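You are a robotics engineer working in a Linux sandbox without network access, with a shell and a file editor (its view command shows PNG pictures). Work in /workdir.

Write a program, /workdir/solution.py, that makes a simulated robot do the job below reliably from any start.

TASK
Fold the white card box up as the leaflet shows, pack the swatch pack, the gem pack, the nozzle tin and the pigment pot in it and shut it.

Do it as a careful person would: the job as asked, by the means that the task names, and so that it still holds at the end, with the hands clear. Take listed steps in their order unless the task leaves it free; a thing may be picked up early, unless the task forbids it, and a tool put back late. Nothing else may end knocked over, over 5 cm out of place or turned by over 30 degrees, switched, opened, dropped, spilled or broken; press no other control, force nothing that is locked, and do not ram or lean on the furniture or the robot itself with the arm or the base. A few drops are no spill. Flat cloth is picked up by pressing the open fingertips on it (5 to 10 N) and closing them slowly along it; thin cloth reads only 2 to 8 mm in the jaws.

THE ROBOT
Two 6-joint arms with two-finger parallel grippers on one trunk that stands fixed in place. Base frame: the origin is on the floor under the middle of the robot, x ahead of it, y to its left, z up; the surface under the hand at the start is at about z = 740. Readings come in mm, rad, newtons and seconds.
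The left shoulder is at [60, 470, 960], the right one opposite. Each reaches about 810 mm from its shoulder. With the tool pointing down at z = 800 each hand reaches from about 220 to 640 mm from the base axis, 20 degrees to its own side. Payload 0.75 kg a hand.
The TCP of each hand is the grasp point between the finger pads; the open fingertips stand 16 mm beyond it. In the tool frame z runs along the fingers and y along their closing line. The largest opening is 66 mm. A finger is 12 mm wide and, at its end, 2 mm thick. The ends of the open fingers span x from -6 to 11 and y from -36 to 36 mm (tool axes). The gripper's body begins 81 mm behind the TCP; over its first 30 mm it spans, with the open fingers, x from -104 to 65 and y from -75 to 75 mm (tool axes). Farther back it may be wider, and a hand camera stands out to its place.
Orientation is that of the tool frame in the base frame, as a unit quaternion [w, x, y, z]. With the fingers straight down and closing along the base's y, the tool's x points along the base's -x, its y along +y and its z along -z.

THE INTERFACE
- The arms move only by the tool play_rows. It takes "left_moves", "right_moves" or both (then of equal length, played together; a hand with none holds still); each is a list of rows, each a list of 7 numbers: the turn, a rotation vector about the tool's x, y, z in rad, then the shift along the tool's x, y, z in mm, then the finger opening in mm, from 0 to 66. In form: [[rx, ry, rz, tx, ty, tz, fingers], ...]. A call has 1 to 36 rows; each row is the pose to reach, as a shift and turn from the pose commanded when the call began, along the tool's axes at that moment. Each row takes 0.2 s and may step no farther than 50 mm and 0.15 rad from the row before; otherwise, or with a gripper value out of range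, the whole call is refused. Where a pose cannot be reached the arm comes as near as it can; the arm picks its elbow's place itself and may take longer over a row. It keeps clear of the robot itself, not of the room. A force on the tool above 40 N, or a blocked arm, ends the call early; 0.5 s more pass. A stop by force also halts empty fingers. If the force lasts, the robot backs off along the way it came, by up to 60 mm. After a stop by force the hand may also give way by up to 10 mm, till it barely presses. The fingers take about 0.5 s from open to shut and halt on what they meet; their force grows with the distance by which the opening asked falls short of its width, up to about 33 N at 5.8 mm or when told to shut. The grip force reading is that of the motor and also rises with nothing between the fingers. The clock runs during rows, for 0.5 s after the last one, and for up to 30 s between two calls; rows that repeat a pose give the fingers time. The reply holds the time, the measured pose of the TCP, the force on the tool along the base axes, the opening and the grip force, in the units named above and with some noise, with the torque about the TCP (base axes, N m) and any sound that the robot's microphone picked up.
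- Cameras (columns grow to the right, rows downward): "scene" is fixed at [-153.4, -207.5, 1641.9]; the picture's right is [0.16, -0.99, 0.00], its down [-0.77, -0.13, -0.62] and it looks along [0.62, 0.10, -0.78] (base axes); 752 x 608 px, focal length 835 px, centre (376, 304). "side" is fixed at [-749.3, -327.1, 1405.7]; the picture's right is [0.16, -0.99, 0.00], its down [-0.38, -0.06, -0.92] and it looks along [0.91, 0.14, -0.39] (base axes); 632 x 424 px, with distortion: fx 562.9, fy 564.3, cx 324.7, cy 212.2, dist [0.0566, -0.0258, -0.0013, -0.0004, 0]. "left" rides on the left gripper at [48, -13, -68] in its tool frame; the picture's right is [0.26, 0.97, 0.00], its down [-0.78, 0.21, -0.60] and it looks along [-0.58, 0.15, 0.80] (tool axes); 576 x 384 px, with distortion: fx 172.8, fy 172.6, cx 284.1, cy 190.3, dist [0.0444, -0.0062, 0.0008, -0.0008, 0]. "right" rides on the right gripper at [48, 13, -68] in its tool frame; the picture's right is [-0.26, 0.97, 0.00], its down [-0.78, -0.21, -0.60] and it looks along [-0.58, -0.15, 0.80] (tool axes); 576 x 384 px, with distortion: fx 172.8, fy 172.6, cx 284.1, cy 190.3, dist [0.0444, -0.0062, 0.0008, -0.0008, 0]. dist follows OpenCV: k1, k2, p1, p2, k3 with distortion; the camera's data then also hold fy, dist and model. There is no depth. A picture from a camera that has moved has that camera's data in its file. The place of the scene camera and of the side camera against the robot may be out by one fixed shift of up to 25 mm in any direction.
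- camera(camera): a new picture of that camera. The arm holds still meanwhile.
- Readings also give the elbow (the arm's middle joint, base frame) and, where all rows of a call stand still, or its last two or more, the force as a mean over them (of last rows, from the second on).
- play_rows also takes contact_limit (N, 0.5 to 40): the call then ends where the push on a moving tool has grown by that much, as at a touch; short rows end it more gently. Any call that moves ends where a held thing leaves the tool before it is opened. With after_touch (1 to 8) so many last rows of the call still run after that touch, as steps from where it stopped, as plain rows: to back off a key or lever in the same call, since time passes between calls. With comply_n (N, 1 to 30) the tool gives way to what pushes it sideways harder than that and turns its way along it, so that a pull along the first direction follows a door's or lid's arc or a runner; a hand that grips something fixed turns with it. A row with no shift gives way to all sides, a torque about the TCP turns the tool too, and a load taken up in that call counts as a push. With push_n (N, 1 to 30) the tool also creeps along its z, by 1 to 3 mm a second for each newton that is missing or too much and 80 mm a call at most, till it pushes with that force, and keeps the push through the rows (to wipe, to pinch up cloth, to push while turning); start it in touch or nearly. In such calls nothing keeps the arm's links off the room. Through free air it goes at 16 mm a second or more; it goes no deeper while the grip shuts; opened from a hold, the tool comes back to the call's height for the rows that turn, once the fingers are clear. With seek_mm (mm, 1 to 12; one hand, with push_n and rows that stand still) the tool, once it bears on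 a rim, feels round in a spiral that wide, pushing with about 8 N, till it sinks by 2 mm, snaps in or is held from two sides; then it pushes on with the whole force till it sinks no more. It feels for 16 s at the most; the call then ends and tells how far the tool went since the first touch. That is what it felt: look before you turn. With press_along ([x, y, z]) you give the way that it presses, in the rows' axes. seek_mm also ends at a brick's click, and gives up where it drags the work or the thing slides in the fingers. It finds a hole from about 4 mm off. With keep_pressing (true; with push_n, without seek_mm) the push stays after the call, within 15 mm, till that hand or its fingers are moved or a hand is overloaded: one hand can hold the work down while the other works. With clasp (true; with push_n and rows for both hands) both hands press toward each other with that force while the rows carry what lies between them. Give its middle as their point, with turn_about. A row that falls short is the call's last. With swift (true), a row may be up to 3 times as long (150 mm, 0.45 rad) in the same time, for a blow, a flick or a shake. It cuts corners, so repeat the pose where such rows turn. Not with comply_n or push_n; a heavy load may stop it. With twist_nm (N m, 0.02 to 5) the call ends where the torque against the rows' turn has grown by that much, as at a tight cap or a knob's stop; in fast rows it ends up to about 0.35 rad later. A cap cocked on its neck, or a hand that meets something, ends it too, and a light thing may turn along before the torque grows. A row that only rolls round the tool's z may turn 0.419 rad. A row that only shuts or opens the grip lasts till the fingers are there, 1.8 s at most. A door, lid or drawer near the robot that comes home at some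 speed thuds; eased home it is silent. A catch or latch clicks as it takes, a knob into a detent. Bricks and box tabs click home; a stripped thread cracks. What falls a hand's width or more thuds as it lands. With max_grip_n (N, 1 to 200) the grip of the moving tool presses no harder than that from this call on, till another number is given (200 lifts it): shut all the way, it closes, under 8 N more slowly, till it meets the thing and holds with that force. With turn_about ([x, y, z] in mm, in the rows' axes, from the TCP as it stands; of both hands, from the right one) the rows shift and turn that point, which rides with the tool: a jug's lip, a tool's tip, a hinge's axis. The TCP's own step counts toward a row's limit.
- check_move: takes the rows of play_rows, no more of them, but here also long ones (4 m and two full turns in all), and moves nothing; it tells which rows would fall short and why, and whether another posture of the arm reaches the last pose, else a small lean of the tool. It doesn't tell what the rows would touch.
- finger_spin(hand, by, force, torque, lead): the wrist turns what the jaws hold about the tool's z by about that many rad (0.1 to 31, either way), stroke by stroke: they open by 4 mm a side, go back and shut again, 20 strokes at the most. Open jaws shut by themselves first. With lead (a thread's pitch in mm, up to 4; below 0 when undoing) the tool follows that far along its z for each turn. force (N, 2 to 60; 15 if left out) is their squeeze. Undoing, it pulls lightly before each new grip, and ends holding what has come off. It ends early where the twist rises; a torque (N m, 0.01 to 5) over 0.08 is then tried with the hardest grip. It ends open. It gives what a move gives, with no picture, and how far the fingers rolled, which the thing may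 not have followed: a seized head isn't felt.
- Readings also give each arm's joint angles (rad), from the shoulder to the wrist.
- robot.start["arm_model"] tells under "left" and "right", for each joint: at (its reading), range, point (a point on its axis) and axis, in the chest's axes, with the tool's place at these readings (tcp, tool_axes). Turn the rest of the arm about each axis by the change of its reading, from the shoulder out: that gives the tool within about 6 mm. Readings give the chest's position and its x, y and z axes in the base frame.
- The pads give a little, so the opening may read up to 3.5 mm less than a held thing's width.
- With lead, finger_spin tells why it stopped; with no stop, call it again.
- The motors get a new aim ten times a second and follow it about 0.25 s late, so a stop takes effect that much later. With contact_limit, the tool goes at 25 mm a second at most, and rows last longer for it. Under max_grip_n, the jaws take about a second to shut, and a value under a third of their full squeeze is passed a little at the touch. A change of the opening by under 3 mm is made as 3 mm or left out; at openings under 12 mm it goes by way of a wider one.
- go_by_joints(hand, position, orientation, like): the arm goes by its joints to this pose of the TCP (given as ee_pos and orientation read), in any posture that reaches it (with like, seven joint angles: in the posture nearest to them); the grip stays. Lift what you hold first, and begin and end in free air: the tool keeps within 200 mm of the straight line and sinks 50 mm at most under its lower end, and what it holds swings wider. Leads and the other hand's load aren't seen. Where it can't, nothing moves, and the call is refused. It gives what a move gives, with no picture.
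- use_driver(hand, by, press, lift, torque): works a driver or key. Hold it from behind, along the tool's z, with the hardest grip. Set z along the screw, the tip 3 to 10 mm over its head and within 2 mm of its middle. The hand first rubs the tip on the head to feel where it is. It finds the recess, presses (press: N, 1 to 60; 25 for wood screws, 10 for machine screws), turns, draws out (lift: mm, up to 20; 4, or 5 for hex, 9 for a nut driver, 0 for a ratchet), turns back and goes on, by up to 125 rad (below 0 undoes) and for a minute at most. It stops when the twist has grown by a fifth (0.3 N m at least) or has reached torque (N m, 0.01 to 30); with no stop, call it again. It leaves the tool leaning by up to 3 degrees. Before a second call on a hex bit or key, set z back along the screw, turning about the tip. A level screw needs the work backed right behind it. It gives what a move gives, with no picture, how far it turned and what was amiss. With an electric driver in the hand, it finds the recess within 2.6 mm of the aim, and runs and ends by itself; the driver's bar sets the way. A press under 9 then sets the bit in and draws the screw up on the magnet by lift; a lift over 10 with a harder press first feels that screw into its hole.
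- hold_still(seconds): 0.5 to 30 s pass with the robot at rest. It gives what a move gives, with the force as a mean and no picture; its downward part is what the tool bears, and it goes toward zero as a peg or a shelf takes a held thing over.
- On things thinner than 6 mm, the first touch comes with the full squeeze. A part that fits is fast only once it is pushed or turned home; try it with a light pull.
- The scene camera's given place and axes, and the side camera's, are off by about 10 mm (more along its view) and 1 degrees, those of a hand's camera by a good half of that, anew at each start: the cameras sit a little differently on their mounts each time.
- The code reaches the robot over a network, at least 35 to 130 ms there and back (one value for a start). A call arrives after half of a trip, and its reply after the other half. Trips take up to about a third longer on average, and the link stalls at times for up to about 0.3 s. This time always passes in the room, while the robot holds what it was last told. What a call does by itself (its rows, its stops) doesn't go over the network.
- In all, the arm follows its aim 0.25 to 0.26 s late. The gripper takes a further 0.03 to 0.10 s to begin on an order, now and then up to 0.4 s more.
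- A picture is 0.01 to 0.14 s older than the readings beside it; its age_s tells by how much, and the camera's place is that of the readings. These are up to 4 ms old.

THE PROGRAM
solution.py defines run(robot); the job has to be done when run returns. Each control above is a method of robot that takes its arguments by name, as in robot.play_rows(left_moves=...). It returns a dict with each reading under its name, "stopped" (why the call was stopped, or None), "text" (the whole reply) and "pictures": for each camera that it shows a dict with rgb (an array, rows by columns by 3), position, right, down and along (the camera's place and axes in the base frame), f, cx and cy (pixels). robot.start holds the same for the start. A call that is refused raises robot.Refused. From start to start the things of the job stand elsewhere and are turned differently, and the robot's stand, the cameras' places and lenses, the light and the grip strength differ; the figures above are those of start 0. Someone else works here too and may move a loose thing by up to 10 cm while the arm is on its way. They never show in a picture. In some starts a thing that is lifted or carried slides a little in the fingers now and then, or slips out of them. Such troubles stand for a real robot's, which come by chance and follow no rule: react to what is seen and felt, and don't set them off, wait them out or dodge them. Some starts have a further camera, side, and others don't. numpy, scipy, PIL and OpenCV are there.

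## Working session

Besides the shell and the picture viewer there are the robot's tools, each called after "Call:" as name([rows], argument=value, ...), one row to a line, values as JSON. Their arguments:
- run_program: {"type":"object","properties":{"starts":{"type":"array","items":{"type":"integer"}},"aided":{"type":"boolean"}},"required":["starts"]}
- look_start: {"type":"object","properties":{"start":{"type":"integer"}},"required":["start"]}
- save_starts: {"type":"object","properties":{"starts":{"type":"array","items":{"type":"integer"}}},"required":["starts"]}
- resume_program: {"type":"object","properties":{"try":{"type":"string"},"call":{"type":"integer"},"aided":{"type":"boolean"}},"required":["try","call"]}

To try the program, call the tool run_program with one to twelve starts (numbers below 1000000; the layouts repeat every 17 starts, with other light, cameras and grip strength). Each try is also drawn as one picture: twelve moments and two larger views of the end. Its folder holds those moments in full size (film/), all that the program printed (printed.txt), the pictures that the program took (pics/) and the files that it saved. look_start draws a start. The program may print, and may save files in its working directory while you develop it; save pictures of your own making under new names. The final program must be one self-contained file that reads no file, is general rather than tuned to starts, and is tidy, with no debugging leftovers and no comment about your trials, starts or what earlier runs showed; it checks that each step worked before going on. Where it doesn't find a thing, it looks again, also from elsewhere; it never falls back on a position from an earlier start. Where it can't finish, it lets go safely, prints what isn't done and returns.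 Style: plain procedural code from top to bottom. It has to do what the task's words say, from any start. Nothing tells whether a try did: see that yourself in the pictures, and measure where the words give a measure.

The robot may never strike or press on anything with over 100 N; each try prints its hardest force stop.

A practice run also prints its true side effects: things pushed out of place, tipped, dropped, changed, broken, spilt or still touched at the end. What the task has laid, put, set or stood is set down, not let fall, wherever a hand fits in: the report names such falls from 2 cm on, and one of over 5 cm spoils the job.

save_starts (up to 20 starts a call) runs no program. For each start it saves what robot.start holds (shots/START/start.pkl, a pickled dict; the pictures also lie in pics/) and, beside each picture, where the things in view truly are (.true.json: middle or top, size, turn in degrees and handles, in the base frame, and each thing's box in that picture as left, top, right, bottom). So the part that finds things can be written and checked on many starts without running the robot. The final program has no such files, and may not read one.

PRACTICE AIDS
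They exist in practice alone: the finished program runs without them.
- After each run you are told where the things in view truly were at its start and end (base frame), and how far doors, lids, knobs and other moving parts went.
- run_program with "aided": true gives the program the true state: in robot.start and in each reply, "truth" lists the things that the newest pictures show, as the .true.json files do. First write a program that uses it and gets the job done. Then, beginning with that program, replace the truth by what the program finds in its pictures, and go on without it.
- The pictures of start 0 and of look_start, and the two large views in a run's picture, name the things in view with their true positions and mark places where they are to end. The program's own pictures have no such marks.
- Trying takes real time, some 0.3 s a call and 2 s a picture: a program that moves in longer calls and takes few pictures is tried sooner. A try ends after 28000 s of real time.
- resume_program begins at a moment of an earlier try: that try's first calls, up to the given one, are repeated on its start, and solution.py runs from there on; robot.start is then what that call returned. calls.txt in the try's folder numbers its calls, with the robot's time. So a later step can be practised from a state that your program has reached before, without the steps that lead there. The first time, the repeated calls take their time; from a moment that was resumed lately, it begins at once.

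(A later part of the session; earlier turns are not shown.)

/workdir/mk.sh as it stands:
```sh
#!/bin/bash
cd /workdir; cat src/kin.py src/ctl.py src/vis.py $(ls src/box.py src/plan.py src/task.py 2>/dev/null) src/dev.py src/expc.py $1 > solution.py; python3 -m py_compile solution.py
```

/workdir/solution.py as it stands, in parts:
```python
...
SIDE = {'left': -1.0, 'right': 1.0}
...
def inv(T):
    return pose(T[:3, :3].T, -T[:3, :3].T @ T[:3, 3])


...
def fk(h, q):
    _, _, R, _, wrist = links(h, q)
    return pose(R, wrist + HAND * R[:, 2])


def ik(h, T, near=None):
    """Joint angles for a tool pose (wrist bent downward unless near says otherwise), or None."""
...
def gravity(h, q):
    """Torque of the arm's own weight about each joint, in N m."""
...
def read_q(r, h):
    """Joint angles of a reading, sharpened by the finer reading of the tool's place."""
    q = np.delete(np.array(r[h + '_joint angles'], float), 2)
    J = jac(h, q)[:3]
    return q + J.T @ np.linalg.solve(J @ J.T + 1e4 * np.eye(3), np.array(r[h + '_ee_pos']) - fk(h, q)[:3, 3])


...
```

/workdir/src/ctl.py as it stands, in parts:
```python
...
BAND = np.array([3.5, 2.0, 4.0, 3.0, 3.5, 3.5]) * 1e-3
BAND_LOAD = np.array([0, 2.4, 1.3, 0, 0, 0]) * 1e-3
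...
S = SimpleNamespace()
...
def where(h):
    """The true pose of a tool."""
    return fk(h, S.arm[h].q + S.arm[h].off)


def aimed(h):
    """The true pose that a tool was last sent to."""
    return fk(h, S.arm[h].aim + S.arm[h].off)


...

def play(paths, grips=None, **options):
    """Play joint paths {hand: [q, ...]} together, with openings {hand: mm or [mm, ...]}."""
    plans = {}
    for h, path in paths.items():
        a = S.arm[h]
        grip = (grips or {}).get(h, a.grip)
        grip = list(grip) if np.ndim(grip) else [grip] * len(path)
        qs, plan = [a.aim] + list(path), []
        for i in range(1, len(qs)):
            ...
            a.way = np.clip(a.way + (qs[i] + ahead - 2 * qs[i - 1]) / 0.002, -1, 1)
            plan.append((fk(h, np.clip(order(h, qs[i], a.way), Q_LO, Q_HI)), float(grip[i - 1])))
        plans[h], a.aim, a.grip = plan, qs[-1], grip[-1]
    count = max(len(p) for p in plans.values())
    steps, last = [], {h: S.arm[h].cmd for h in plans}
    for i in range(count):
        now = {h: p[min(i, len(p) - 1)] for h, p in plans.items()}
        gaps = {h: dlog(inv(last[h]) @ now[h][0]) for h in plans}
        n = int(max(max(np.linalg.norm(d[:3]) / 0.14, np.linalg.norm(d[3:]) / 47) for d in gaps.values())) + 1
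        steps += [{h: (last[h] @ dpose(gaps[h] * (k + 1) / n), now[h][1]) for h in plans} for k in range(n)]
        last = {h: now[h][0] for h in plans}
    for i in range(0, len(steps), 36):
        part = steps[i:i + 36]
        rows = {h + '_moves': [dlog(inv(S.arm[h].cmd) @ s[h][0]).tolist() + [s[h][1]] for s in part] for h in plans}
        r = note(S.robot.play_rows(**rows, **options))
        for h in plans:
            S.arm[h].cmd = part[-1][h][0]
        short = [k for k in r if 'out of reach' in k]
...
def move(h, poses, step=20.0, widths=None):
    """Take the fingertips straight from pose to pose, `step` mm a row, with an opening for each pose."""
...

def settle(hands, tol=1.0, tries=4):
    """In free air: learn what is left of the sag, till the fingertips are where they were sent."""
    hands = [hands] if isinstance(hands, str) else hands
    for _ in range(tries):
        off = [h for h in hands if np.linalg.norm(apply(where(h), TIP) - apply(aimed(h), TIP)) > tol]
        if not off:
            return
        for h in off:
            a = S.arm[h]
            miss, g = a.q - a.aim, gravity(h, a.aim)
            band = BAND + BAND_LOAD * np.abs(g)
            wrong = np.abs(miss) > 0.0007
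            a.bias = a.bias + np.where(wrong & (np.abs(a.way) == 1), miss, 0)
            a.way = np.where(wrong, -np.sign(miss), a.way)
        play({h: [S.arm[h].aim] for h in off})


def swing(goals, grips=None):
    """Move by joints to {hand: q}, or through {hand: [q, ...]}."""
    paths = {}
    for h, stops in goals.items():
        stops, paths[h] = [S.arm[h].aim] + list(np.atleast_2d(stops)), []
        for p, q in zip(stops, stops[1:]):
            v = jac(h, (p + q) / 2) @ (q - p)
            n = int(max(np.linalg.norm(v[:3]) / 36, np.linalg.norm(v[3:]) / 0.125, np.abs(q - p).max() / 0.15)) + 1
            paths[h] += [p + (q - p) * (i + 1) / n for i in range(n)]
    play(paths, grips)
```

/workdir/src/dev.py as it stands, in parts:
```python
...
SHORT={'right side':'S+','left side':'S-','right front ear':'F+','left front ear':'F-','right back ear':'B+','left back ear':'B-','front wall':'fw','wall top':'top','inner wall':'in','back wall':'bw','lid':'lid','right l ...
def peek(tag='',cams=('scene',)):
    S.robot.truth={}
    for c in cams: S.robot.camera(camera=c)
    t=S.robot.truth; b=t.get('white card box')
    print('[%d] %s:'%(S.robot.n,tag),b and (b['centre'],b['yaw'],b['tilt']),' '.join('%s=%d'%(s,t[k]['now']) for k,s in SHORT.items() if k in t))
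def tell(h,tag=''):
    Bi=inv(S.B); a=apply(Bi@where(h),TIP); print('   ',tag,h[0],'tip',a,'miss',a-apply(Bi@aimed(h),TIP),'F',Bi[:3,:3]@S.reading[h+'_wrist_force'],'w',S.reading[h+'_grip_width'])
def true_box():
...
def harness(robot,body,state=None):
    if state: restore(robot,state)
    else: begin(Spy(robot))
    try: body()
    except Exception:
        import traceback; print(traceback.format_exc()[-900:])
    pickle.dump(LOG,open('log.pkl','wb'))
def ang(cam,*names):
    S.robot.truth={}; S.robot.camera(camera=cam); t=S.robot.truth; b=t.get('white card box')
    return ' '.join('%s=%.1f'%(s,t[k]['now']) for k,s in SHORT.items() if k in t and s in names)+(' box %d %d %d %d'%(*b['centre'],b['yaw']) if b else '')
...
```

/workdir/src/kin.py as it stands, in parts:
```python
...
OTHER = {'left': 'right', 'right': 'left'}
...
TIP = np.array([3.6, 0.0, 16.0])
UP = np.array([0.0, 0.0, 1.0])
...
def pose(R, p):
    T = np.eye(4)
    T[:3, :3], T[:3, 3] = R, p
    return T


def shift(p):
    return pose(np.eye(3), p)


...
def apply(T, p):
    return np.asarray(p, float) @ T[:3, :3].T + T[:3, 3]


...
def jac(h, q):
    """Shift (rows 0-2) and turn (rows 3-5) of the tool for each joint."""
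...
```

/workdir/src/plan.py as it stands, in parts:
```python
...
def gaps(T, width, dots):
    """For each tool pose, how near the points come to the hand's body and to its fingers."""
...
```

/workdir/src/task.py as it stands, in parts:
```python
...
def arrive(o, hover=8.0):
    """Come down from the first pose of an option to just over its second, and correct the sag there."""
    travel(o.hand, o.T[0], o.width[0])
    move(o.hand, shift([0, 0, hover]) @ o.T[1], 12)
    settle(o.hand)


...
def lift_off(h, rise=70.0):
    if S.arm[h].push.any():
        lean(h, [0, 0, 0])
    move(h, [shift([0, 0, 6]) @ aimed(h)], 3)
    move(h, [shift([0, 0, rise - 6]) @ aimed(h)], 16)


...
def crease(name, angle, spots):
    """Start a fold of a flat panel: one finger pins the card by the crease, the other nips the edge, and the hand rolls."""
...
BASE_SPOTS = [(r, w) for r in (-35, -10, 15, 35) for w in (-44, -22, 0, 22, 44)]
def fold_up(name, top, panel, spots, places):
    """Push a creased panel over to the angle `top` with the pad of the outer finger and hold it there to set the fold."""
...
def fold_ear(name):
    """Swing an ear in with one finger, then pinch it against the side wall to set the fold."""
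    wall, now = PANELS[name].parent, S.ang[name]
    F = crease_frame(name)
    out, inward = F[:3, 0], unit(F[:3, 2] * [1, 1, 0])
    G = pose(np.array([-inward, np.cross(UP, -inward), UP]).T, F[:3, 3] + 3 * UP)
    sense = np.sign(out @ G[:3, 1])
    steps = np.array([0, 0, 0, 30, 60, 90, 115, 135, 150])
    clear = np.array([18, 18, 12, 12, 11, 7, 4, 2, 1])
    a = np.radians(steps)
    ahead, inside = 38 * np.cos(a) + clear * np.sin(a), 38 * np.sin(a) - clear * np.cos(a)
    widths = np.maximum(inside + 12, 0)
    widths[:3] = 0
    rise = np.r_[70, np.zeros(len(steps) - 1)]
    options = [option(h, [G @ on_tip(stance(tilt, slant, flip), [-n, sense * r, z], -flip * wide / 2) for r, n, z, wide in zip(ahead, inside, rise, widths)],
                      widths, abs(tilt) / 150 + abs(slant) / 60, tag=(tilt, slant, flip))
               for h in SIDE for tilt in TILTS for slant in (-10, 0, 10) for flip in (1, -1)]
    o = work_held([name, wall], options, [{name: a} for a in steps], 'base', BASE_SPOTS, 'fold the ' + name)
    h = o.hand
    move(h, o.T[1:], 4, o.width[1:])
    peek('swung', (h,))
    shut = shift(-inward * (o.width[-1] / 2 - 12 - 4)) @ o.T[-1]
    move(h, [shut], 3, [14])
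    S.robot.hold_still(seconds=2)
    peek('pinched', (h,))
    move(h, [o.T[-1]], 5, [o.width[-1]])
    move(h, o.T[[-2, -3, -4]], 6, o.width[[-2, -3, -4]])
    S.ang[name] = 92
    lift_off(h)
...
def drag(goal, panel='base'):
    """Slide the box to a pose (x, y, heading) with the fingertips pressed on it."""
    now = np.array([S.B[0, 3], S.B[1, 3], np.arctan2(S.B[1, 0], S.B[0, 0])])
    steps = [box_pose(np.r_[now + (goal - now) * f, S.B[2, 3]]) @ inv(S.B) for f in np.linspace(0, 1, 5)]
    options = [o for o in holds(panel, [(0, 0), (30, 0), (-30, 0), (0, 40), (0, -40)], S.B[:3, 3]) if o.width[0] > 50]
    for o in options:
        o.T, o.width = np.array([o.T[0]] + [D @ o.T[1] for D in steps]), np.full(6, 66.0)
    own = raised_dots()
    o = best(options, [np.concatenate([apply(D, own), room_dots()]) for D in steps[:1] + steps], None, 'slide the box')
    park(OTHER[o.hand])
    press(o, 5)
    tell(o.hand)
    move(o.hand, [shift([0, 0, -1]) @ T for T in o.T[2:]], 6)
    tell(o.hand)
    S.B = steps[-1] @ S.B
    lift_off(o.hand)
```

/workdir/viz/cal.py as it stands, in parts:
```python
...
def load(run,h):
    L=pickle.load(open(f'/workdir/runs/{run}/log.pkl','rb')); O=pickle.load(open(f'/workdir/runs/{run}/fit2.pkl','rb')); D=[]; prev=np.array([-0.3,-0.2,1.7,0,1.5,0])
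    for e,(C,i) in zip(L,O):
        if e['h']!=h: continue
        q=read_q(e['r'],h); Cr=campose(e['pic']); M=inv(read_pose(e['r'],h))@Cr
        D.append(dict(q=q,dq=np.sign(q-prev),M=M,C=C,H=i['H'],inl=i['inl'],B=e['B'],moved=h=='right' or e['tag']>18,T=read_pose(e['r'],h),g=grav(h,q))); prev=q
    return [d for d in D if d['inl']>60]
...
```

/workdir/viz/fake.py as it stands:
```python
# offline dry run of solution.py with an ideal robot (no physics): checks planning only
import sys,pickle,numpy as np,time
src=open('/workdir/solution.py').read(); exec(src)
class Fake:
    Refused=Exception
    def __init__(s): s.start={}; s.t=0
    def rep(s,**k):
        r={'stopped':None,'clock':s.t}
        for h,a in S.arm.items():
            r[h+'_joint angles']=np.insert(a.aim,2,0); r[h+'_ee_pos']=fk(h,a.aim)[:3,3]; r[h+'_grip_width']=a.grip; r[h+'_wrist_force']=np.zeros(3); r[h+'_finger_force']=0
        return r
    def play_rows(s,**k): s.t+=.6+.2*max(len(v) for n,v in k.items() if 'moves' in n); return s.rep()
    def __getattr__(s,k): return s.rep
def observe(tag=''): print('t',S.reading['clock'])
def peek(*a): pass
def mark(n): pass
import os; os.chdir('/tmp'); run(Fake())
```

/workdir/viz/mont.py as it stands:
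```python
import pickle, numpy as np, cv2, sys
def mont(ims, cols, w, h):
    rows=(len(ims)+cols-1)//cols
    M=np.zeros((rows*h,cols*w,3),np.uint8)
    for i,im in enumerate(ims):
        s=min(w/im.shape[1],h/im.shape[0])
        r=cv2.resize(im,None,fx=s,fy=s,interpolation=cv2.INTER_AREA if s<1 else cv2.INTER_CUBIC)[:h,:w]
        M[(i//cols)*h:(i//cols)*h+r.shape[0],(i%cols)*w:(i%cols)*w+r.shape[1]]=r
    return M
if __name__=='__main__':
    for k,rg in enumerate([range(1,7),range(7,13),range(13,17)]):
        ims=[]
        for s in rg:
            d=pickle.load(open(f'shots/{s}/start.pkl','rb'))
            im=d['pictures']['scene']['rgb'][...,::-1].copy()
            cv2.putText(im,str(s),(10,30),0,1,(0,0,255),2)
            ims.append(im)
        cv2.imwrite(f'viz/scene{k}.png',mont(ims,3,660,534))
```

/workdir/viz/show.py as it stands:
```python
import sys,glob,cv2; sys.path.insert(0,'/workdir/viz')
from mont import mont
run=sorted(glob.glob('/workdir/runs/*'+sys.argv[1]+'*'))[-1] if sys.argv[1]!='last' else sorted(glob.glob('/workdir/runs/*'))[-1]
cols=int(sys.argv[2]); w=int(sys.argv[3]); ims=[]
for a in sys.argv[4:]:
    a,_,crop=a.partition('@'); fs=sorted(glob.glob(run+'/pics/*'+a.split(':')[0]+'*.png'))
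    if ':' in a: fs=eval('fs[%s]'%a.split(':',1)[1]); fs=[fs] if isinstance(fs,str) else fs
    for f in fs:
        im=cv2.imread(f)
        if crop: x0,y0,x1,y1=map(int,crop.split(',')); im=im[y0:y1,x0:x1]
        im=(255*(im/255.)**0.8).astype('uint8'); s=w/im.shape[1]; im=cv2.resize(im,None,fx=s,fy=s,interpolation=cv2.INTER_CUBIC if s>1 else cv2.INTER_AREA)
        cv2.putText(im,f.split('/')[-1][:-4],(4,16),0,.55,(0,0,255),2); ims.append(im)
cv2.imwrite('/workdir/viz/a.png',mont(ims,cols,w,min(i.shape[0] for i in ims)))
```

```bash
cd /workdir && python3 - <<'E'
s=open('src/task.py').read()
s=s.replace("""    tell(o.hand)
    move(o.hand, [shift([0, 0, -1]) @ T for T in o.T[2:]], 6)
    tell(o.hand)
""","""    start = apply(where(o.hand), TIP) - apply(aimed(o.hand), TIP)
    move(o.hand, [shift([0, 0, -1]) @ T for T in o.T[2:]], 6)
    lag = start - apply(where(o.hand), TIP) + apply(aimed(o.hand), TIP)
    move(o.hand, shift(lag * [1, 1, 0]) @ aimed(o.hand), 4)
    tell(o.hand)
""")
open('src/task.py','w').write(s)
E
cat > src/exp8.py <<'E'
def body():
    drag(np.array([398,10,np.radians(-268)])); observe()
    crease('inner wall',40,(-15,0,15)); observe()
    for side in ('right side','left side'):
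        crease(side,44,(-45,-20,0,20,45)); observe()
        h=fold_up(side,137,'base',BASE_SPOTS,(-50,-25,0,25,50)); lift_off(OTHER[h]); observe()
    mark('sides')
    for ear in ('right front ear','left front ear','right back ear','left back ear'):
        h=fold_ear(ear); lift_off(OTHER[h]); observe()
    mark('ears')
def run(robot): harness(robot,body,'/workdir/runs/022_start8/state_placed.pkl')
E
./mk.sh src/exp8.py && python3 viz/fake.py
```

```text
Traceback (most recent call last):
  File "<string>", line 894, in harness
  File "<string>", line 936, in body
  File "<string>", line 849, in drag
  File "<string>", line 651, in best
Trouble: no posture fits to slide the box
```

```bash
cd /workdir && sed -i 's/np.radians(-268)\])); observe/np.radians(92)])); observe/' src/exp8.py && ./mk.sh src/exp8.py && python3 viz/fake.py
```

```text
     l tip [ 0.5 17.5  2.7] miss [0. 0. 0.] F [0. 0. 0.] w 66.0
t 20.200000000000003
  crease inner wall left (0, 1, 0) [40.6 34.6 99.  28.6]
   width 0.0
t 37.4
  crease right side left (0, 1, -45) [34.9 27.8 15.9 44. ]
   width 0.0
t 54.999999999999986
  pair fold the right side right (-10, 3, 1, 50) [61.8 60.1 19.6 32.3] hold [ 30.4 -42.7   4.5] [-0.3  0.1 -1. ] 60.0 [58.4 57.5 99.  33.6] gap 19
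t 82.19999999999996
  crease left side left (-20, 1, 45) [ 8.6 19.4 99.  32.1]
   width 0.0
t 104.99999999999996
  pair fold the left side left (-30, 3, 1, 50) [47.  33.7 99.  16.8] hold [-30.4  21.    4.5] [ 0.3 -0.1 -1. ] 60.0 [58.3 57.5 99.  17.4] gap 30
t 137.39999999999995
  pair fold the right front ear left (10, 0, 1) [59.4 96.7 21.3 40.9] hold [-30.4 -20.9   4.5] [ 0.3  0.1 -1. ] 60.0 [55.9 57.5 99.  17.6] gap 22
t 168.39999999999998
  pair fold the left front ear left (-20, 0, -1) [52.9 79.8 99.  37.6] hold [-30.2  21.    3.7] [ 0.1 -0.  -1. ] 60.0 [52.1 68.3 99.  24.9] gap 19
t 199.8
  pair fold the right back ear right (-20, 0, -1) [33.6 79.8 30.7 37.6] hold [ 31.2 -18.8   3.7] [-0.1  0.1 -1. ] 60.0 [42.  68.3 99.  20.2] gap 21
t 232.00000000000003
  pair fold the left back ear right (30, 0, 1) [51.  50.1 99.  35.3] hold [32.5 17.7  3.7] [-0.1 -0.1 -1. ] 60.0 [72.2 68.3 39.9 17.6] gap 26
t 270.8000000000001
```

Call:
resume_program(try="022_start8", call=43, aided=true)

```text
start 8: the program ran to its end; ended at 433 s after 228 calls; force stops 0; side effects: none; picture: runs/023_start8/film.png
truly, at the start (base frame, mm): white card box middle [451.0, -26.0, 741.0], turned -178.0 degrees; swatch pack middle [340.0, 253.0, 750.0], turned -175.0 degrees; white card box inside top [451.0, -28.0, 743.0], turned -178.0 degrees; gem pack middle [545.0, 210.0, 750.0], turned -103.0 degrees; nozzle tin middle [527.0, 305.0, 750.0], turned 120.0 degrees; pigment pot middle [620.0, 288.0, 751.0], turned -149.0 degrees; white card box right side middle [338.0, -31.0, 741.0], turned to -0.0 degrees (shut 90.0, open 0.0); white card box right back ear middle [343.0, -133.0, 741.0], turned to 0.0 degrees (shut 90.0, open 0.0); white card box right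 front ear middle [334.0, 72.0, 741.0], turned to -0.0 degrees (shut 90.0, open 0.0); white card box back wall middle [456.0, -129.0, 741.0], turned to -0.0 degrees (shut 90.0, open 0.0); white card box front wall middle [447.0, 77.0, 741.0], turned to -0.0 degrees (shut 90.0, open 0.0); white card box wall top middle [446.0, 107.0, 741.0], turned to -0.0 degrees (shut 90.0, open 0.0); white card box inner wall middle [445.0, 137.0, 741.0], turned to -0.0 degrees (shut 90.0, open 0.0); white card box right lid wing middle [358.0, -234.0, 741.0], turned to 0.0 degrees (shut 90.0, open 0.0); white card box left side middle [564.0, -21.0, 741.0], turned to -0.0 degrees (shut 90.0, open 0.0); white card box lid middle [460.0, -227.0, 741.0], turned to 0.0 degrees (shut 90.0, open 0.0)
truly, at the end (base frame, mm): white card box middle [421.0, 19.0, 742.0], turned -175.0 degrees; swatch pack middle [340.0, 253.0, 750.0], turned -175.0 degrees; white card box inside top [422.0, 17.0, 743.0], turned -175.0 degrees; gem pack middle [545.0, 210.0, 750.0], turned -103.0 degrees; nozzle tin middle [527.0, 305.0, 750.0], turned 120.0 degrees; pigment pot middle [620.0, 288.0, 751.0], turned -149.0 degrees; white card box left back ear middle [522.0, -75.0, 768.0], turned to 2.2 degrees (shut 90.0, open 0.0); white card box front wall middle [412.0, 122.0, 742.0], turned to 0.4 degrees (shut 90.0, open 0.0); white card box right side middle [330.0, 10.0, 768.0], turned to 78.6 degrees (shut 90.0, open 0.0); white card box left side middle [514.0, 27.0, 767.0], turned to 77.0 degrees (shut 90.0, open 0.0); white card box right front ear middle [320.0, 112.0, 767.0], turned to -1.2 degrees (shut 90.0, open 0.0); white card box wall top middle [409.0, 151.0, 742.0], turned to 0.0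 degrees (shut 90.0, open 0.0); white card box left front ear middle [504.0, 130.0, 767.0], turned to 0.0 degrees (shut 90.0, open 0.0); white card box inner wall middle [406.0, 180.0, 747.0], turned to 11.0 degrees (shut 90.0, open 0.0); white card box back wall middle [431.0, -84.0, 742.0], turned to -0.0 degrees (shut 90.0, open 0.0); white card box left lid wing middle [543.0, -175.0, 742.0], turned to 0.1 degrees (shut 90.0, open 0.0)
truly, parts that move: white card box right side turns from 90 (shut) to 0 (open) degrees: -0 at the start, -0 to 135.1 on the way, 78.6 at the end; white card box right back ear turns from 90 (shut) to 0 (open) degrees: 0 at the start, -1.6 to 1.5 on the way, 1.4 at the end; white card box right front ear turns from 90 (shut) to 0 (open) degrees: -0 at the start, -1.3 to 0.5 on the way, -1.2 at the end; white card box back wall turns from 90 (shut) to 0 (open) degrees: -0 at the start, -3.9 to 0.4 on the way, -0 at the end; white card box front wall turns from 90 (shut) to 0 (open) degrees: -0 at the start, -0.5 to 1.1 on the way, 0.4 at the end; white card box wall top turns from 90 (shut) to 0 (open) degrees: -0 at the start, -0 to 10.3 on the way, 0 at the end; white card box inner wall turns from 90 (shut) to 0 (open) degrees: -0 at the start, -0 to 33.2 on the way, 11 at the end; white card box right lid wing turns from 90 (shut) to 0 (open) degrees: 0 at the start, 0 to 0.1 on the way, 0.1 at the end
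[418.0, 11.0, 741.0], -176.0, 0) S+=129 S-=0 F+=0 F-=0 B+=0 B-=0 fw=0 top=0 in=11 bw=0
[111]  t=183: [ 418.   11. -266.] S+=75 S-=0 F+=0 F-=0 B+=0 B-=0 fw=0 top=0 in=11 bw=0
  crease left side left (-20, 1, 45) [10.6 19.4 99.  44.8]
   width 49.5
[130]  t=214: [ 413.   13. -265.] S+=75 S-=17 F+=0 F-=0 B+=0 B-=0 fw=0 top=0 in=11 bw=0
  pair fold the left side left (-30, 3, 1, 50) [45.6 31.2 99.  16.7] hold [-30.4  20.7   4.5] [ 0.3 -0.1 -1. ] 60.0 [61.5 57.5 99.  17.4] gap 32
[146] top: ([413.0, 16.0, 741.0], -174.0, 0) S+=75 S-=128 F+=0 F-=0 B+=0 B-=0 fw=0 top=0 in=11 bw=0
[155]  t=259: [ 414.   17. -264.] S+=75 S-=74 F+=0 F-=0 B+=0 B-=0 fw=0 top=0 bw=0 lid=0
== mark sides call 155 t 258.6
  pair fold the right front ear left (10, 0, 1) [59.  96.2 22.9 38.8] hold [-30.3 -21.3   4.5] [ 0.3  0.  -1. ] 60.0 [42.2 57.5 99.  18.9] gap 23
[169] swung: ([414.0, 16.0, 741.0], -174.0, 0) S+=116 S-=74 F+=0 F-=0 B+=0 B-=0 fw=0 top=0 in=11 bw=0
[172] pinched: ([414.0, 16.0, 741.0], -174.0, 0) S+=107 S-=74 F+=0 F-=0 B+=0 B-=0 fw=0 top=0 in=11 bw=0
[182]  t=297: [ 414.   16. -265.] S+=78 S-=74 F+=0 F-=0 B+=-1 B-=0 fw=0 top=0 in=11 bw=0
  pair fold the left front ear left (-30, 0, 1) [68.9 56.5 99.  31.1] hold [-33.   17.5   3.7] [ 0.1 -0.1 -1. ] 60.0 [62.5 68.3 57.  24.3] gap 29
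[200] swung: ([414.0, 16.0, 741.0], -174.0, 0) S+=78 S-=114 F+=0 F-=0 B+=-1 B-=0 fw=0 top=1 in=11 bw=0
[203] pinched: ([414.0, 16.0, 741.0], -174.0, 0) S+=78 S-=106 F+=0 F-=0 B+=-1 B-=0 fw=0 top=1 in=11 bw=0
[213]  t=346: [ 414.   16. -264.] S+=78 S-=77 F+=0 F-=0 B+=-1 B-=0 fw=0 top=1 in=11 bw=0
  pair fold the right back ear right (-30, 0, -1) [35.3 50.1 52.7 35.4] hold [ 31.4 -18.6   3.7] [-0.1  0.1 -1. ] 60.0 [38.8 68.3 99.  25.3] gap 33
[228] swung: ([423.0, 21.0, 741.0], -174.0, 0) S+=112 S-=76 F+=-1 F-=0 B+=0 B-=0 fw=1 top=0 in=11 bw=0
[231] pinched: ([423.0, 21.0, 741.0], -174.0, 0) S+=105 S-=76 F+=-1 F-=0 B+=0 B-=0 fw=1 top=0 in=11 bw=0
[241]  t=392: [ 422.   21. -264.] S+=78 S-=76 F+=-1 F-=0 B+=1 fw=0 top=0 in=11 bw=0 W+=0
  pair fold the left back ear right (40, 0, -1) [30.3 41.8 99.  29.7] hold [30.3  1.5  3.7] [-0.1  0.  -1. ] 60.0 [62.1 68.3 99.  25.6] gap 26
[258] swung: ([423.0, 19.0, 743.0], -174.0, 1) S+=78 S-=109 F+=-1 F-=0 B-=15 fw=1 top=0 in=11 bw=-3 W-=0
[261] pinched: ([423.0, 19.0, 742.0], -174.0, 0) S+=78 S-=108 F+=-1 F-=0 B-=6 fw=1 top=0 in=11 bw=0 W-=0
[271]  t=433: [ 421.   19. -265.] S+=78 S-=77 F+=-1 F-=0 B-=2 fw=0 top=0 in=11 bw=0 W-=0
== mark ears call 271 t 433.3
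```

```bash
cd /workdir && ls runs/023_start8/pics | tr '\n' ' ' | cut -c1-900; head -12 runs/023_start8/printed.txt
```

```text
056_right.json 056_right.png 072_scene.json 072_scene.png 073_left.json 073_left.png 074_right.json 074_right.png 093_scene.json 093_scene.png 094_left.json 094_left.png 095_right.json 095_right.png 110_scene.json 110_scene.png 111_left.json 111_left.png 112_right.json 112_right.png 125_right.json 125_right.png 133_scene.json 133_scene.png 134_left.json 134_left.png 135_right.json 135_right.png 154_scene.json 154_scene.png 155_left.json 155_left.png 156_right.json 156_right.png 174_left.json 174_left.png 182_scene.json 182_scene.png 183_left.json 183_left.png 184_right.json 184_right.png 199_left.json 199_left.png 202_left.json 202_left.png 211_scene.json 211_scene.png 212_left.json 212_left.png 213_right.json 213_right.png 233_left.json 233_left.png 236_left.json 236_left.png 244_scene.json 244_scene.png 245_left.json 245_left.png 246_right.json 246_right.png 262_right.json 262_right.pn
     l tip [ 0.5 16.7  4.4] miss [ 1.8 -3.9  1.7] F [-3.6 -4.3 -1.6] w 65.8
[58]  t=99: [ 406.   13. -267.] S+=0 S-=0 F+=0 F-=0 B+=0 B-=0 fw=0 top=0 in=0 bw=0
  crease inner wall left (0, 1, 0) [38.6 34.6 99.  32.2]
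   width 53.0
[76]  t=124: [ 407.   14. -267.] S+=0 S-=0 F+=0 F-=0 B+=0 B-=0 fw=0 top=0 in=11 bw=0
  crease right side left (0, 1, -45) [33.1 27.8 20.7 48.2]
   width 49.8
[91]  t=147: [ 411.   18. -266.] S+=17 S-=0 F+=0 F-=0 B+=0 fw=0 top=0 in=11 bw=-2 W+=0
  pair fold the right side right (-10, 3, 1, 50) [64.3 58.3 29.9 32.2] hold [ 30.4 -42.7   4.5] [-0.3  0.1 -1. ] 60.0 [57.4 57.5 99.  34.8] gap 20
[102] top: ([418.0, 11.0, 741.0], -176.0, 0) S+=129 S-=0 F+=0 F-=0 B+=0 B-=0 fw=0 top=0 in=11 bw=0
[111]  t=183: [ 418.   11. -266.] S+=75 S-=0 F+=0 F-=0 B+=0 B-=0 fw=0 top=0 in=11 bw=0
  crease left side left (-20, 1, 45) [10.6 19.4 99.  44.8]
```

```bash
cd /workdir && python3 viz/show.py 023 2 640 199_left 202_left 211_scene@150,150,600,450 291_right 2>&1 | tail -1; ls runs/023_start8/pics | tail -22 | grep png | tr '\n' ' '; ls runs/023_start8/film
```

```text
246_right.png 262_right.png 265_right.png 274_scene.png 275_left.png 276_right.png 294_right.png 297_right.png 305_scene.png 306_left.png 307_right.png 00_54s.png
01_75s.png
02_99s.png
03_121s.png
04_142s.png
05_177s.png
06_204s.png
07_256s.png
08_291s.png
09_332s.png
10_392s.png
11_433s.png
```

View /workdir/viz/a.png

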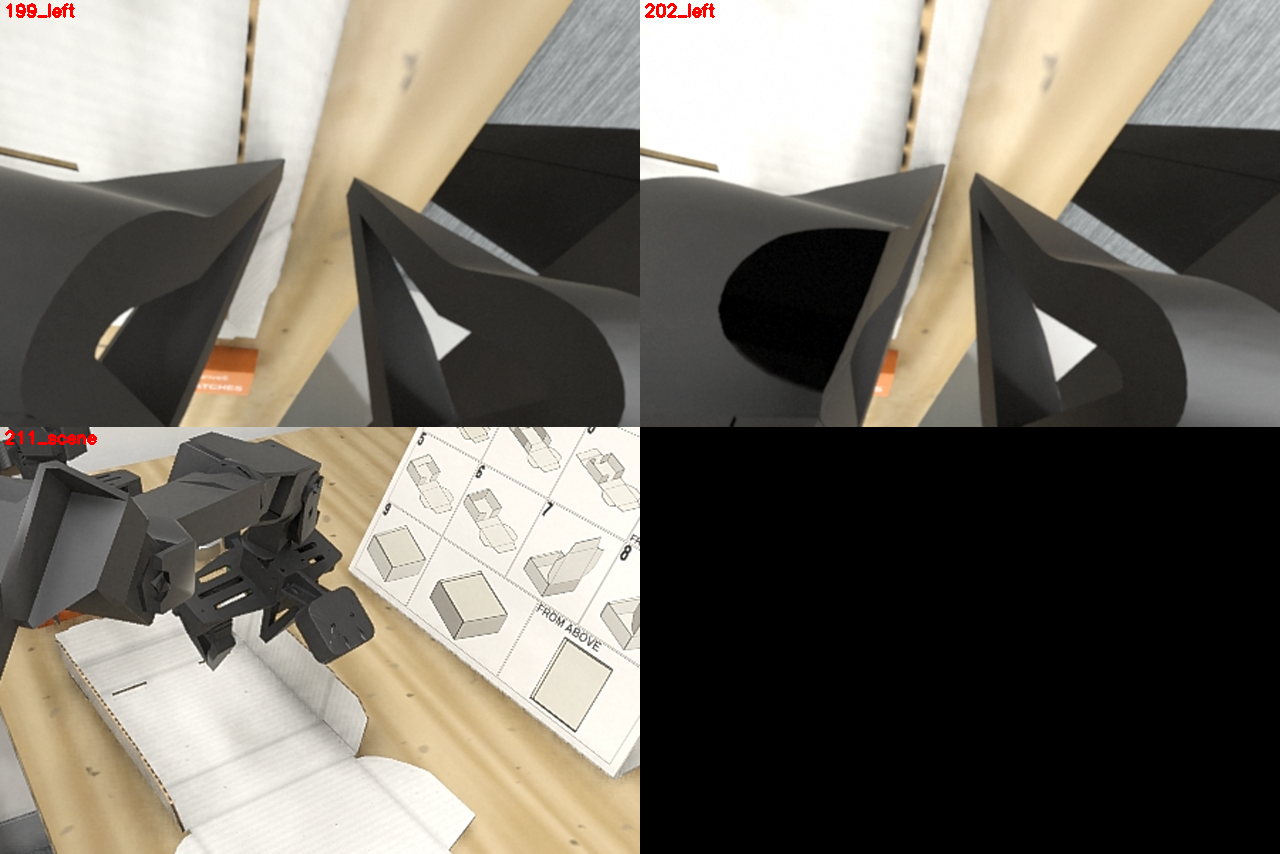

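```bash
cd /workdir && cat > viz/lg.py <<'E'
# python3 viz/lg.py RUN from to : tip, miss, force in box frame per call
import sys,pickle,glob,numpy as np
exec(open('/workdir/solution.py').read())
run_=sorted(glob.glob('/workdir/runs/'+sys.argv[1]+'*'))[-1]
L=pickle.load(open(run_+'/log.pkl','rb'))
for e in L:
    if int(sys.argv[2])<=e['n']<=int(sys.argv[3]) and e['call']!='camera':
        out='%d %s'%(e['n'],e['call'][:4]); Bi=inv(e['B'])
        for h in (sys.argv[4:] or SIDE):
            a=e['arm'][h]; q=read_q(e['r'],h); t=apply(Bi@fk(h,q+a['off']),TIP); m=t-apply(Bi@fk(h,a['aim']+a['off']),TIP)
            out+=' | %s %s miss %s F %s w %.0f'%(h[0],t.round(),m.round(),(Bi[:3,:3]@e['r'][h+'_wrist_force']).round(),e['r'][h+'_grip_width'])
        print(out)
E
python3 viz/lg.py 023 160 175
```

```text
160 play | l [409. -66. 294.] miss [ 2.  6. -3.] F [-1. -5.  1.] w 38 | r [-31. -20.  11.] miss [-0.  1. -1.] F [-1. -0.  1.] w 60
161 play | l [409. -66. 294.] miss [ 2.  6. -3.] F [-1. -4.  2.] w 38 | r [-32. -21.  11.] miss [-2.  1. -1.] F [ 1. -1. -3.] w 60
162 play | l [409. -66. 294.] miss [ 2.  6. -3.] F [-1. -4.  0.] w 38 | r [-26. -25.  18.] miss [ 4. -4.  6.] F [ 2. -2. -3.] w 60
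163 play | l [409. -66. 294.] miss [ 3.  6. -3.] F [-1. -4.  1.] w 38 | r [-24. -26.   9.] miss [ 6. -4.  6.] F [-2.  2.  2.] w 60
164 play | l [409. -66. 294.] miss [ 3.  6. -3.] F [-1. -4. -1.] w 38 | r [-26. -24.   5.] miss [ 4. -3.  1.] F [ 3. -3. 18.] w 60
165 play | l [109. 112. 102.] miss [2. 1. 0.] F [-2. -1.  2.] w 0 | r [-26. -24.   5.] miss [ 4. -3.  1.] F [ 2. -4. 18.] w 60
166 play | l [109. 115.  35.] miss [2. 4. 1.] F [-1. -1.  3.] w 0 | r [-26. -24.   5.] miss [ 4. -3.  1.] F [ 1. -2. 17.] w 60
167 play | l [107. 112.  34.] miss [ 1.  0. -0.] F [4. 3. 2.] w 0 | r [-26. -24.   5.] miss [ 4. -3.  1.] F [ 3. -3. 17.] w 60
168 play | l [34. 91. 31.] miss [-2.  2. -0.] F [5. 3. 2.] w 31 | r [-27. -24.   5.] miss [ 4. -3.  1.] F [ 2. -4. 18.] w 60
170 play | l [34. 91. 31.] miss [-2.  2. -0.] F [3. 2. 2.] w 14 | r [-27. -24.   5.] miss [ 4. -3.  1.] F [ 2. -3. 18.] w 60
171 hold | l [34. 91. 31.] miss [-2.  2. -1.] F [2. 1. 2.] w 14 | r [-27. -24.   5.] miss [ 4. -3.  1.] F [ 2. -3. 18.] w 60
173 play | l [34. 92. 30.] miss [-2.  3. -1.] F [4. 3. 2.] w 31 | r [-27. -24.   5.] miss [ 4. -3.  1.] F [ 2. -3. 18.] w 60
174 play | l [71. 84. 34.] miss [-5.  3.  2.] F [-6.  0.  1.] w 50 | r [-27. -24.   5.] miss [ 4. -3.  1.] F [ 1. -3. 17.] w 60
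175 play | l [73. 83. 36.] miss [-2.  2. -2.] F [-0.  2. -2.] w 50 | r [-27. -24.   5.] miss [ 4. -3.  1.] F [ 2. -3. 17.] w 60
```

```bash
cd /workdir && cat > /tmp/a.py <<'E'
import sys,pickle,glob,numpy as np
exec(open('/workdir/solution.py').read())
L=pickle.load(open('/workdir/runs/023_start8/log.pkl','rb'))
for i,e in enumerate(L[:-1]):
    if e['n'] in list(range(158,165))+list(range(187,193))+list(range(217,222)):
        h='right' if e['n']<210 else 'left'; a=e['arm'][h]; q=read_q(e['r'],h); c=ik(h,L[i+1]['arm'][h]['cmd'],q)
        print(e['n'],'miss',(q-a['aim'])*1e3,'way',a['way'],'bias',a['bias']*1e3,'cmd-aim',(c-a['aim'])*1e3)
print(gravity(h,q))
E
python3 /tmp/a.py
```

```text
158 miss [-6.1 -3.4  4.5  5.5 -4.4 -1.2] way [-1.  1.  1.  1. -1. -1.] bias [ 1.6 -0.6  5.2 -4.1 -1.3 -0.1] cmd-aim [-5.1 -7.5 -1.5  8.5 -4.4 -3.4]
159 miss [-1.2 -0.9 -2.2  1.  -2.2 -1.2] way [ 1.  1. -1. -1.  1.  1.] bias [ 1.6 -4.   9.7  1.5 -5.7 -1.3] cmd-aim [  1.9  -4.2 -23.   -3.1   7.    4.8]
160 miss [ 2.1  2.7 -2.  -5.2  4.7  6.8] way [ 1.  1.  1. -1.  1.  1.] bias [ 0.4 -4.9  7.5  2.5 -7.9 -2.5] cmd-aim [ 3.1 -3.3 -3.8 -4.1  9.2  6. ]
161 miss [-3.7  1.   3.4  5.5  2.9 -5.2] way [-1. -1.  1.  1. -1. -1.] bias [ 2.5 -2.2  5.5 -2.7 -3.3  4.3] cmd-aim [ -6.  -54.3  -1.8   7.1  -2.4  -7.8]
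162 miss [  2.6  -0.2 -18.6  -3.6   2.1   5.8] way [ 1. -1. -1. -1. -1.  1.] bias [-1.1 -1.2  8.9  2.9 -0.4 -0.9] cmd-aim [  4.6 -55.3 -22.1  -4.4  -5.3   4.4]
163 miss [  3.3   4.7 -28.2  -1.6   4.8  -2.2] way [ 1.  1. -1.  1. -1. -1.] bias [-1.1 -1.2  8.9  2.9 -0.4 -0.9] cmd-aim [  4.6  -7.  -22.1   1.6  -5.3  -2.6]
164 miss [  1.    6.1 -13.4   7.2  -8.3  -2.2] way [ 1.  1. -1.  1. -1. -1.] bias [-1.1 -1.2  8.9  2.9 -0.4 -0.9] cmd-aim [  4.6  32.9 -10.5  -7.1  -0.2  -2.6]
187 miss [-2.  -0.3  0.6  0.5 -3.7  0.4] way [-1.  1.  1.  1.  1. -1.] bias [ 2.5 -3.1  6.4 -4.9 -3.4  2.6] cmd-aim [-6.  -4.6 -2.7  7.4  5.4 -6.1]
188 miss [-0.8  3.   0.7  2.3 -0.4 -3.6] way [ 1.  1.  1.  1.  1. -1.] bias [ 0.4 -3.1  6.4 -4.9 -7.1  2.6] cmd-aim [ 3.1 -4.6 -2.7  7.4  9.1 -6.1]
189 miss [ 1.3  2.1 -0.7 -0.6 10.8 -1.6] way [ 1. -1.  1. -1.  1.  1.] bias [-0.3 -0.1  6.4 -2.6 -7.1 -1. ] cmd-aim [  3.8 -54.   -2.7  -1.    9.1   4.5]
190 miss [-1.3 -0.8 -1.  -2.8 -2.1  3.4] way [-1. -1.  1. -1. -1.  1.] bias [ 1.   2.   5.7 -2.6  3.6 -2.6] cmd-aim [ -4.5 -56.   -2.   -1.   -8.7   6.1]
191 miss [-2.9 -1.6 -1.1  0.3 -4.2  3.8] way [-1.   1.   0.9 -1.  -1.   1. ] bias [ 1.   2.   5.7 -2.6  3.6 -2.6] cmd-aim [-4.5 -9.7 -2.8 -1.  -8.7  6.1]
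192 miss [-2.5 -0.4 -1.4 -1.7 -6.2  3.8] way [-1.   1.   0.9 -1.  -1.   1. ] bias [ 1.   2.   5.7 -2.6  3.6 -2.6] cmd-aim [-4.5 28.4  8.2  2.8 -3.6  6.1]
217 miss [  1.2   5.3 -10.    0.8   0.4   0.3] way [-1.  1. -1.  1. -1. -1.] bias [-0.3 -4.   6.2  1.4 -3.8 -2. ] cmd-aim [ -3.2  -4.1 -19.3   1.8   0.2  -1.5]
218 miss [ 0.8  0.6  3.2 -3.4 -1.7 -1.7] way [-1. -1.  1. -1. -1. -1.] bias [ 0.9  1.3 -3.7  2.2 -3.8 -2. ] cmd-aim [ -4.4 -57.3   7.4  -5.    0.2  -1.5]
219 miss [ 0.4 -2.9  2.5  1.2  4.6  7.3] way [-1. -1. -1.  1.  1.  1.] bias [ 1.7  1.3 -0.6 -1.2 -5.5 -3.7] cmd-aim [ -5.2 -57.3 -12.6   4.4   8.9   7.2]
220 miss [ -0.8  -4.1   2.7   0.8 -12.7  -5.7] way [-1.  1. -1. -1. -1. -1.] bias [ 1.7 -1.6  2.  -0.  -1.   3.6] cmd-aim [ -5.2  -6.5 -15.1  -2.8  -2.6  -7.1]
221 miss [-2.5 -3.4  1.  -0.3  0.3 -5.9] way [-1.   1.  -0.8  0.6 -1.  -1. ] bias [ 1.7 -1.6  2.  -0.  -1.   3.6] cmd-aim [ -5.2  -6.5 -13.8   1.9  -2.6  -7.1]
[ 0.   9.2  3.4 -0.   0.   0. ]
```

```bash
cd /workdir && python3 - <<'E'
s=open('src/ctl.py').read()
i=s.index('def settle('); j=s.index('def swing(')
s=s[:i]+'''def settle(h, tol=1.3, tries=4):
    """In free air: ease the sticking joints on till the fingertips are where they were sent."""
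    a = S.arm[h]
    for _ in range(tries):
        miss = a.q - a.aim
        share = np.linalg.norm(jac(h, a.aim)[:3], axis=0) * np.abs(miss)
        if np.linalg.norm((apply(where(h), TIP) - apply(aimed(h), TIP)) * [1, 1, 0.6]) < tol:
            return
        wrong = (share > max(0.5, 0.4 * share.max())) | (np.abs(miss) > 0.015)
        way = np.where(wrong, -np.sign(miss), a.way)
        a.bias = a.bias + wrong * miss + SHORT_OF * (BAND + BAND_LOAD * np.abs(gravity(h, a.aim))) * (way - a.way)
        a.way = way
        play({h: [a.aim]}, ramp=3)


'''+s[j:]
s=s.replace("GIVE = ","SHORT_OF = np.array([0.3, 0.0, 0.1, 0.4, 0.2, 0.5])\nGIVE = ",1)
s=s.replace("def play(paths, grips=None, **options):","def play(paths, grips=None, ramp=1, **options):")
s=s.replace("for d in gaps.values())) + 1\n","for d in gaps.values())) + (1 if i else ramp)\n")
s=s.replace("    paths = {}\n    for h, stops in goals.items():\n","    paths = {}\n    for h, stops in goals.items():\n        S.arm[h].bias = np.zeros(6)\n")
open('src/ctl.py','w').write(s)
s=open('src/task.py').read()
s=s.replace("G = pose(np.array([-inward, np.cross(UP, -inward), UP]).T, F[:3, 3] + 3 * UP)","G = pose(np.array([-inward, np.cross(UP, -inward), UP]).T, apply(F, [0, -27 * np.sign(F[2, 1]), 0]) + 6 * UP)")
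s=s.replace("    settle(o.hand)\n","    tell(o.hand,'pre'); n=S.robot.n; settle(o.hand); tell(o.hand,S.robot.n-n)\n")
s=s.replace("    move(h, o.T[1:], 4, o.width[1:])\n    peek('swung', (h,))","    for k in (3,4,5,6,7,8):\n        move(h, o.T[1:4] if k==3 else o.T[k], 4, o.width[1:4] if k==3 else o.width[k]); tell(h,ang(h,'S+','S-',SHORT[name]))")
open('src/task.py','w').write(s)
s=open('src/dev.py').read()
s=s.replace("print('   ',tag,h[0],'tip',a,'miss',a-apply(Bi@aimed(h),TIP),'F',Bi[:3,:3]@S.reading[h+'_wrist_force'],'w',S.reading[h+'_grip_width'])","print(' ',tag,h[0],fmt(a),'miss',fmt(a-apply(Bi@aimed(h),TIP),1),'F',fmt(Bi[:3,:3]@S.reading[h+'_wrist_force']),'w%.0f'%S.reading[h+'_grip_width'])")
s=s.replace("def tell(","def fmt(v,d=0): return ','.join('%.*f'%(d,x) for x in v)\ndef tell(")
open('src/dev.py','w').write(s)
E
cat > src/exp8.py <<'E'
def body():
    for ear in ('right front ear','left front ear'):
        h=fold_ear(ear); lift_off(OTHER[h]); observe()
    mark('ears')
def run(robot): harness(robot,body,'/workdir/runs/023_start8/state_sides.pkl')
E
./mk.sh src/exp8.py && sed -i 's/^def peek(\*a): pass/def peek(*a): pass\ndef ang(*a): return ""\ndef tell(*a): pass/' viz/fake.py && python3 viz/fake.py
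```

```text
  pair fold the right front ear left (20, 0, 1) [22.7 56.2 28.  19.2] hold [-30.1 -21.3   3.7] [ 0.1  0.  -1. ] 60.0 [21.9 68.3 99.  26.4] gap 17
t 33.60000000000001
  pair fold the left front ear left (-20, 0, -1) [58.2 56.2 99.  19.2] hold [-33.   17.5   3.7] [ 0.1 -0.1 -1. ] 60.0 [61.6 68.3 57.7 25.3] gap 15
t 75.79999999999998
```

Call:
resume_program(try="023_start8", call=155, aided=true)

```text
start 8: the program ran to its end; ended at 286 s after 19 calls; force stops 1, the hardest at 40 N; side effects: kit box right front ear is still touched; picture: runs/024_start8/film.png
truly, at the start (base frame, mm): white card box middle [451.0, -26.0, 741.0], turned -178.0 degrees; swatch pack middle [340.0, 253.0, 750.0], turned -175.0 degrees; white card box inside top [451.0, -28.0, 743.0], turned -178.0 degrees; gem pack middle [545.0, 210.0, 750.0], turned -103.0 degrees; nozzle tin middle [527.0, 305.0, 750.0], turned 120.0 degrees; pigment pot middle [620.0, 288.0, 751.0], turned -149.0 degrees; white card box right side middle [338.0, -31.0, 741.0], turned to -0.0 degrees (shut 90.0, open 0.0); white card box right back ear middle [343.0, -133.0, 741.0], turned to 0.0 degrees (shut 90.0, open 0.0); white card box right front ear middle [334.0, 72.0, 741.0], turned to -0.0 degrees (shut 90.0, open 0.0); white card box back wall middle [456.0, -129.0, 741.0], turned to -0.0 degrees (shut 90.0, open 0.0); white card box front wall middle [447.0, 77.0, 741.0], turned to -0.0 degrees (shut 90.0, open 0.0); white card box wall top middle [446.0, 107.0, 741.0], turned to -0.0 degrees (shut 90.0, open 0.0); white card box inner wall middle [445.0, 137.0, 741.0], turned to -0.0 degrees (shut 90.0, open 0.0); white card box right lid wing middle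 [358.0, -234.0, 741.0], turned to 0.0 degrees (shut 90.0, open 0.0); white card box left side middle [564.0, -21.0, 741.0], turned to -0.0 degrees (shut 90.0, open 0.0); white card box lid middle [460.0, -227.0, 741.0], turned to 0.0 degrees (shut 90.0, open 0.0)
truly, at the end (base frame, mm): white card box middle [434.0, 6.0, 743.0], turned -176.0 degrees; swatch pack middle [340.0, 253.0, 750.0], turned -175.0 degrees; white card box inside top [434.0, 4.0, 745.0], turned -176.0 degrees; gem pack middle [545.0, 210.0, 750.0], turned -103.0 degrees; nozzle tin middle [527.0, 305.0, 750.0], turned 120.0 degrees; pigment pot middle [620.0, 288.0, 751.0], turned -149.0 degrees; white card box right front ear middle [358.0, 102.0, 767.0], turned to 14.5 degrees (shut 90.0, open 0.0); white card box back wall middle [441.0, -97.0, 742.0], turned to 1.2 degrees (shut 90.0, open 0.0); white card box left side middle [527.0, 11.0, 769.0], turned to 74.8 degrees (shut 90.0, open 0.0); white card box right side middle [358.0, 0.0, 768.0], turned to 112.6 degrees (shut 90.0, open 0.0); white card box left back ear middle [534.0, -91.0, 767.0], turned to 0.3 degrees (shut 90.0, open 0.0); white card box front wall middle [428.0, 109.0, 743.0], turned to -4.8 degrees (shut 90.0, open 0.0); white card box wall top middle [426.0, 138.0, 741.0], turned to 3.5 degrees (shut 90.0, open 0.0); white card box right back ear middle [364.0, -102.0, 765.0], turned to -0.3 degrees (shut 90.0, open 0.0); white card box inner wall middle [424.0, 167.0, 746.0], turned to 11.0 degrees (shut 90.0, open 0.0); white card box left front ear middle [521.0, 113.0, 771.0], turned to 0.4 degrees (shut 90.0, open 0.0)
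truly, parts that move: white card box right side turns from 90 (shut) to 0 (open) degrees: -0 at the start, -0 to 129.6 on the way, 112.6 at the end; white card box right back ear turns from 90 (shut) to 0 (open) degrees: 0 at the start, -0.3 to 0 on the way, -0.3 at the end; white card box right front ear turns from 90 (shut) to 0 (open) degrees: -0 at the start, -0.4 to 14.5 on the way, 14.5 at the end; white card box back wall turns from 90 (shut) to 0 (open) degrees: -0 at the start, -2.1 to 1.2 on the way, 1.2 at the end; white card box front wall turns from 90 (shut) to 0 (open) degrees: -0 at the start, -4.8 to -0 on the way, -4.8 at the end; white card box wall top turns from 90 (shut) to 0 (open) degrees: -0 at the start, -0 to 10.3 on the way, 3.5 at the end; white card box inner wall turns from 90 (shut) to 0 (open) degrees: -0 at the start, -0 to 33.2 on the way, 11 at the end; white card box right lid wing turns from 90 (shut) to 0 (open) degrees: 0 at the start, 0 to 0.1 on the way, 0.1 at the end
  pair fold the right front ear left (20, 0, 1) [22.7 56.2 28.  19.2] hold [-30.1 -21.3   3.7] [ 0.1  0.  -1. ] 60.0 [21.9 68.3 99.  26.4] gap 17
  pre r -35,-21,9 miss -4.6,0.6,-2.7 F -2,4,1 w60
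  4 r -32,-15,7 miss -2.4,5.9,-4.7 F 2,-1,2 w60
  pre l 106,107,14 miss -0.3,2.7,1.7 F -0,0,3 w0
  3 l 106,104,12 miss -0.7,-0.9,-0.2 F -4,-1,-3 w0
  S+=106.6 S-=74.8 F+=14.0 box 416 20 742 -174 l 107,92,10 miss -0.8,3.5,1.0 F 2,7,2 w19
  S+=112.5 S-=74.8 F+=14.3 box 425 15 743 -176 l 102,85,10 miss 5.1,6.0,0.5 F 19,17,17 w36
Traceback (most recent call last):
  File "solution.py", line 895, in harness
    try: body()
         ~~~~^^
  File "solution.py", line 938, in body
    h=fold_ear(ear); lift_off(OTHER[h]); observe()
  File "solution.py", line 829, in fold_ear
    move(h, o.T[1:4] if k==3 else o.T[k], 4, o.width[1:4] if k==3 else o.width[k]); tell(h,ang(h,'S+','S-',SHORT[name]))
    ~~~~^^^^^^^^^^^^^^^^^^^^^^^^^^^^^^^^^^^^^^^^^^^^^^^^^^^^^^^^^^^^^^^^^^^^^^^^^^
  File "solution.py", line 250, in move
    play({h: path}, {h: grips})
    ~~~~^^^^^^^^^^^^^^^^^^^^^^^
  File "solution.py", line 234, in play
    raise Trouble(r['stopped'] or short[0])
<run_path>.Trouble: stopped in row 5 (left hand): the force on the tool passed its limit at 40 N (the readings are from after the stop); the commanded pose is now the measured one
```

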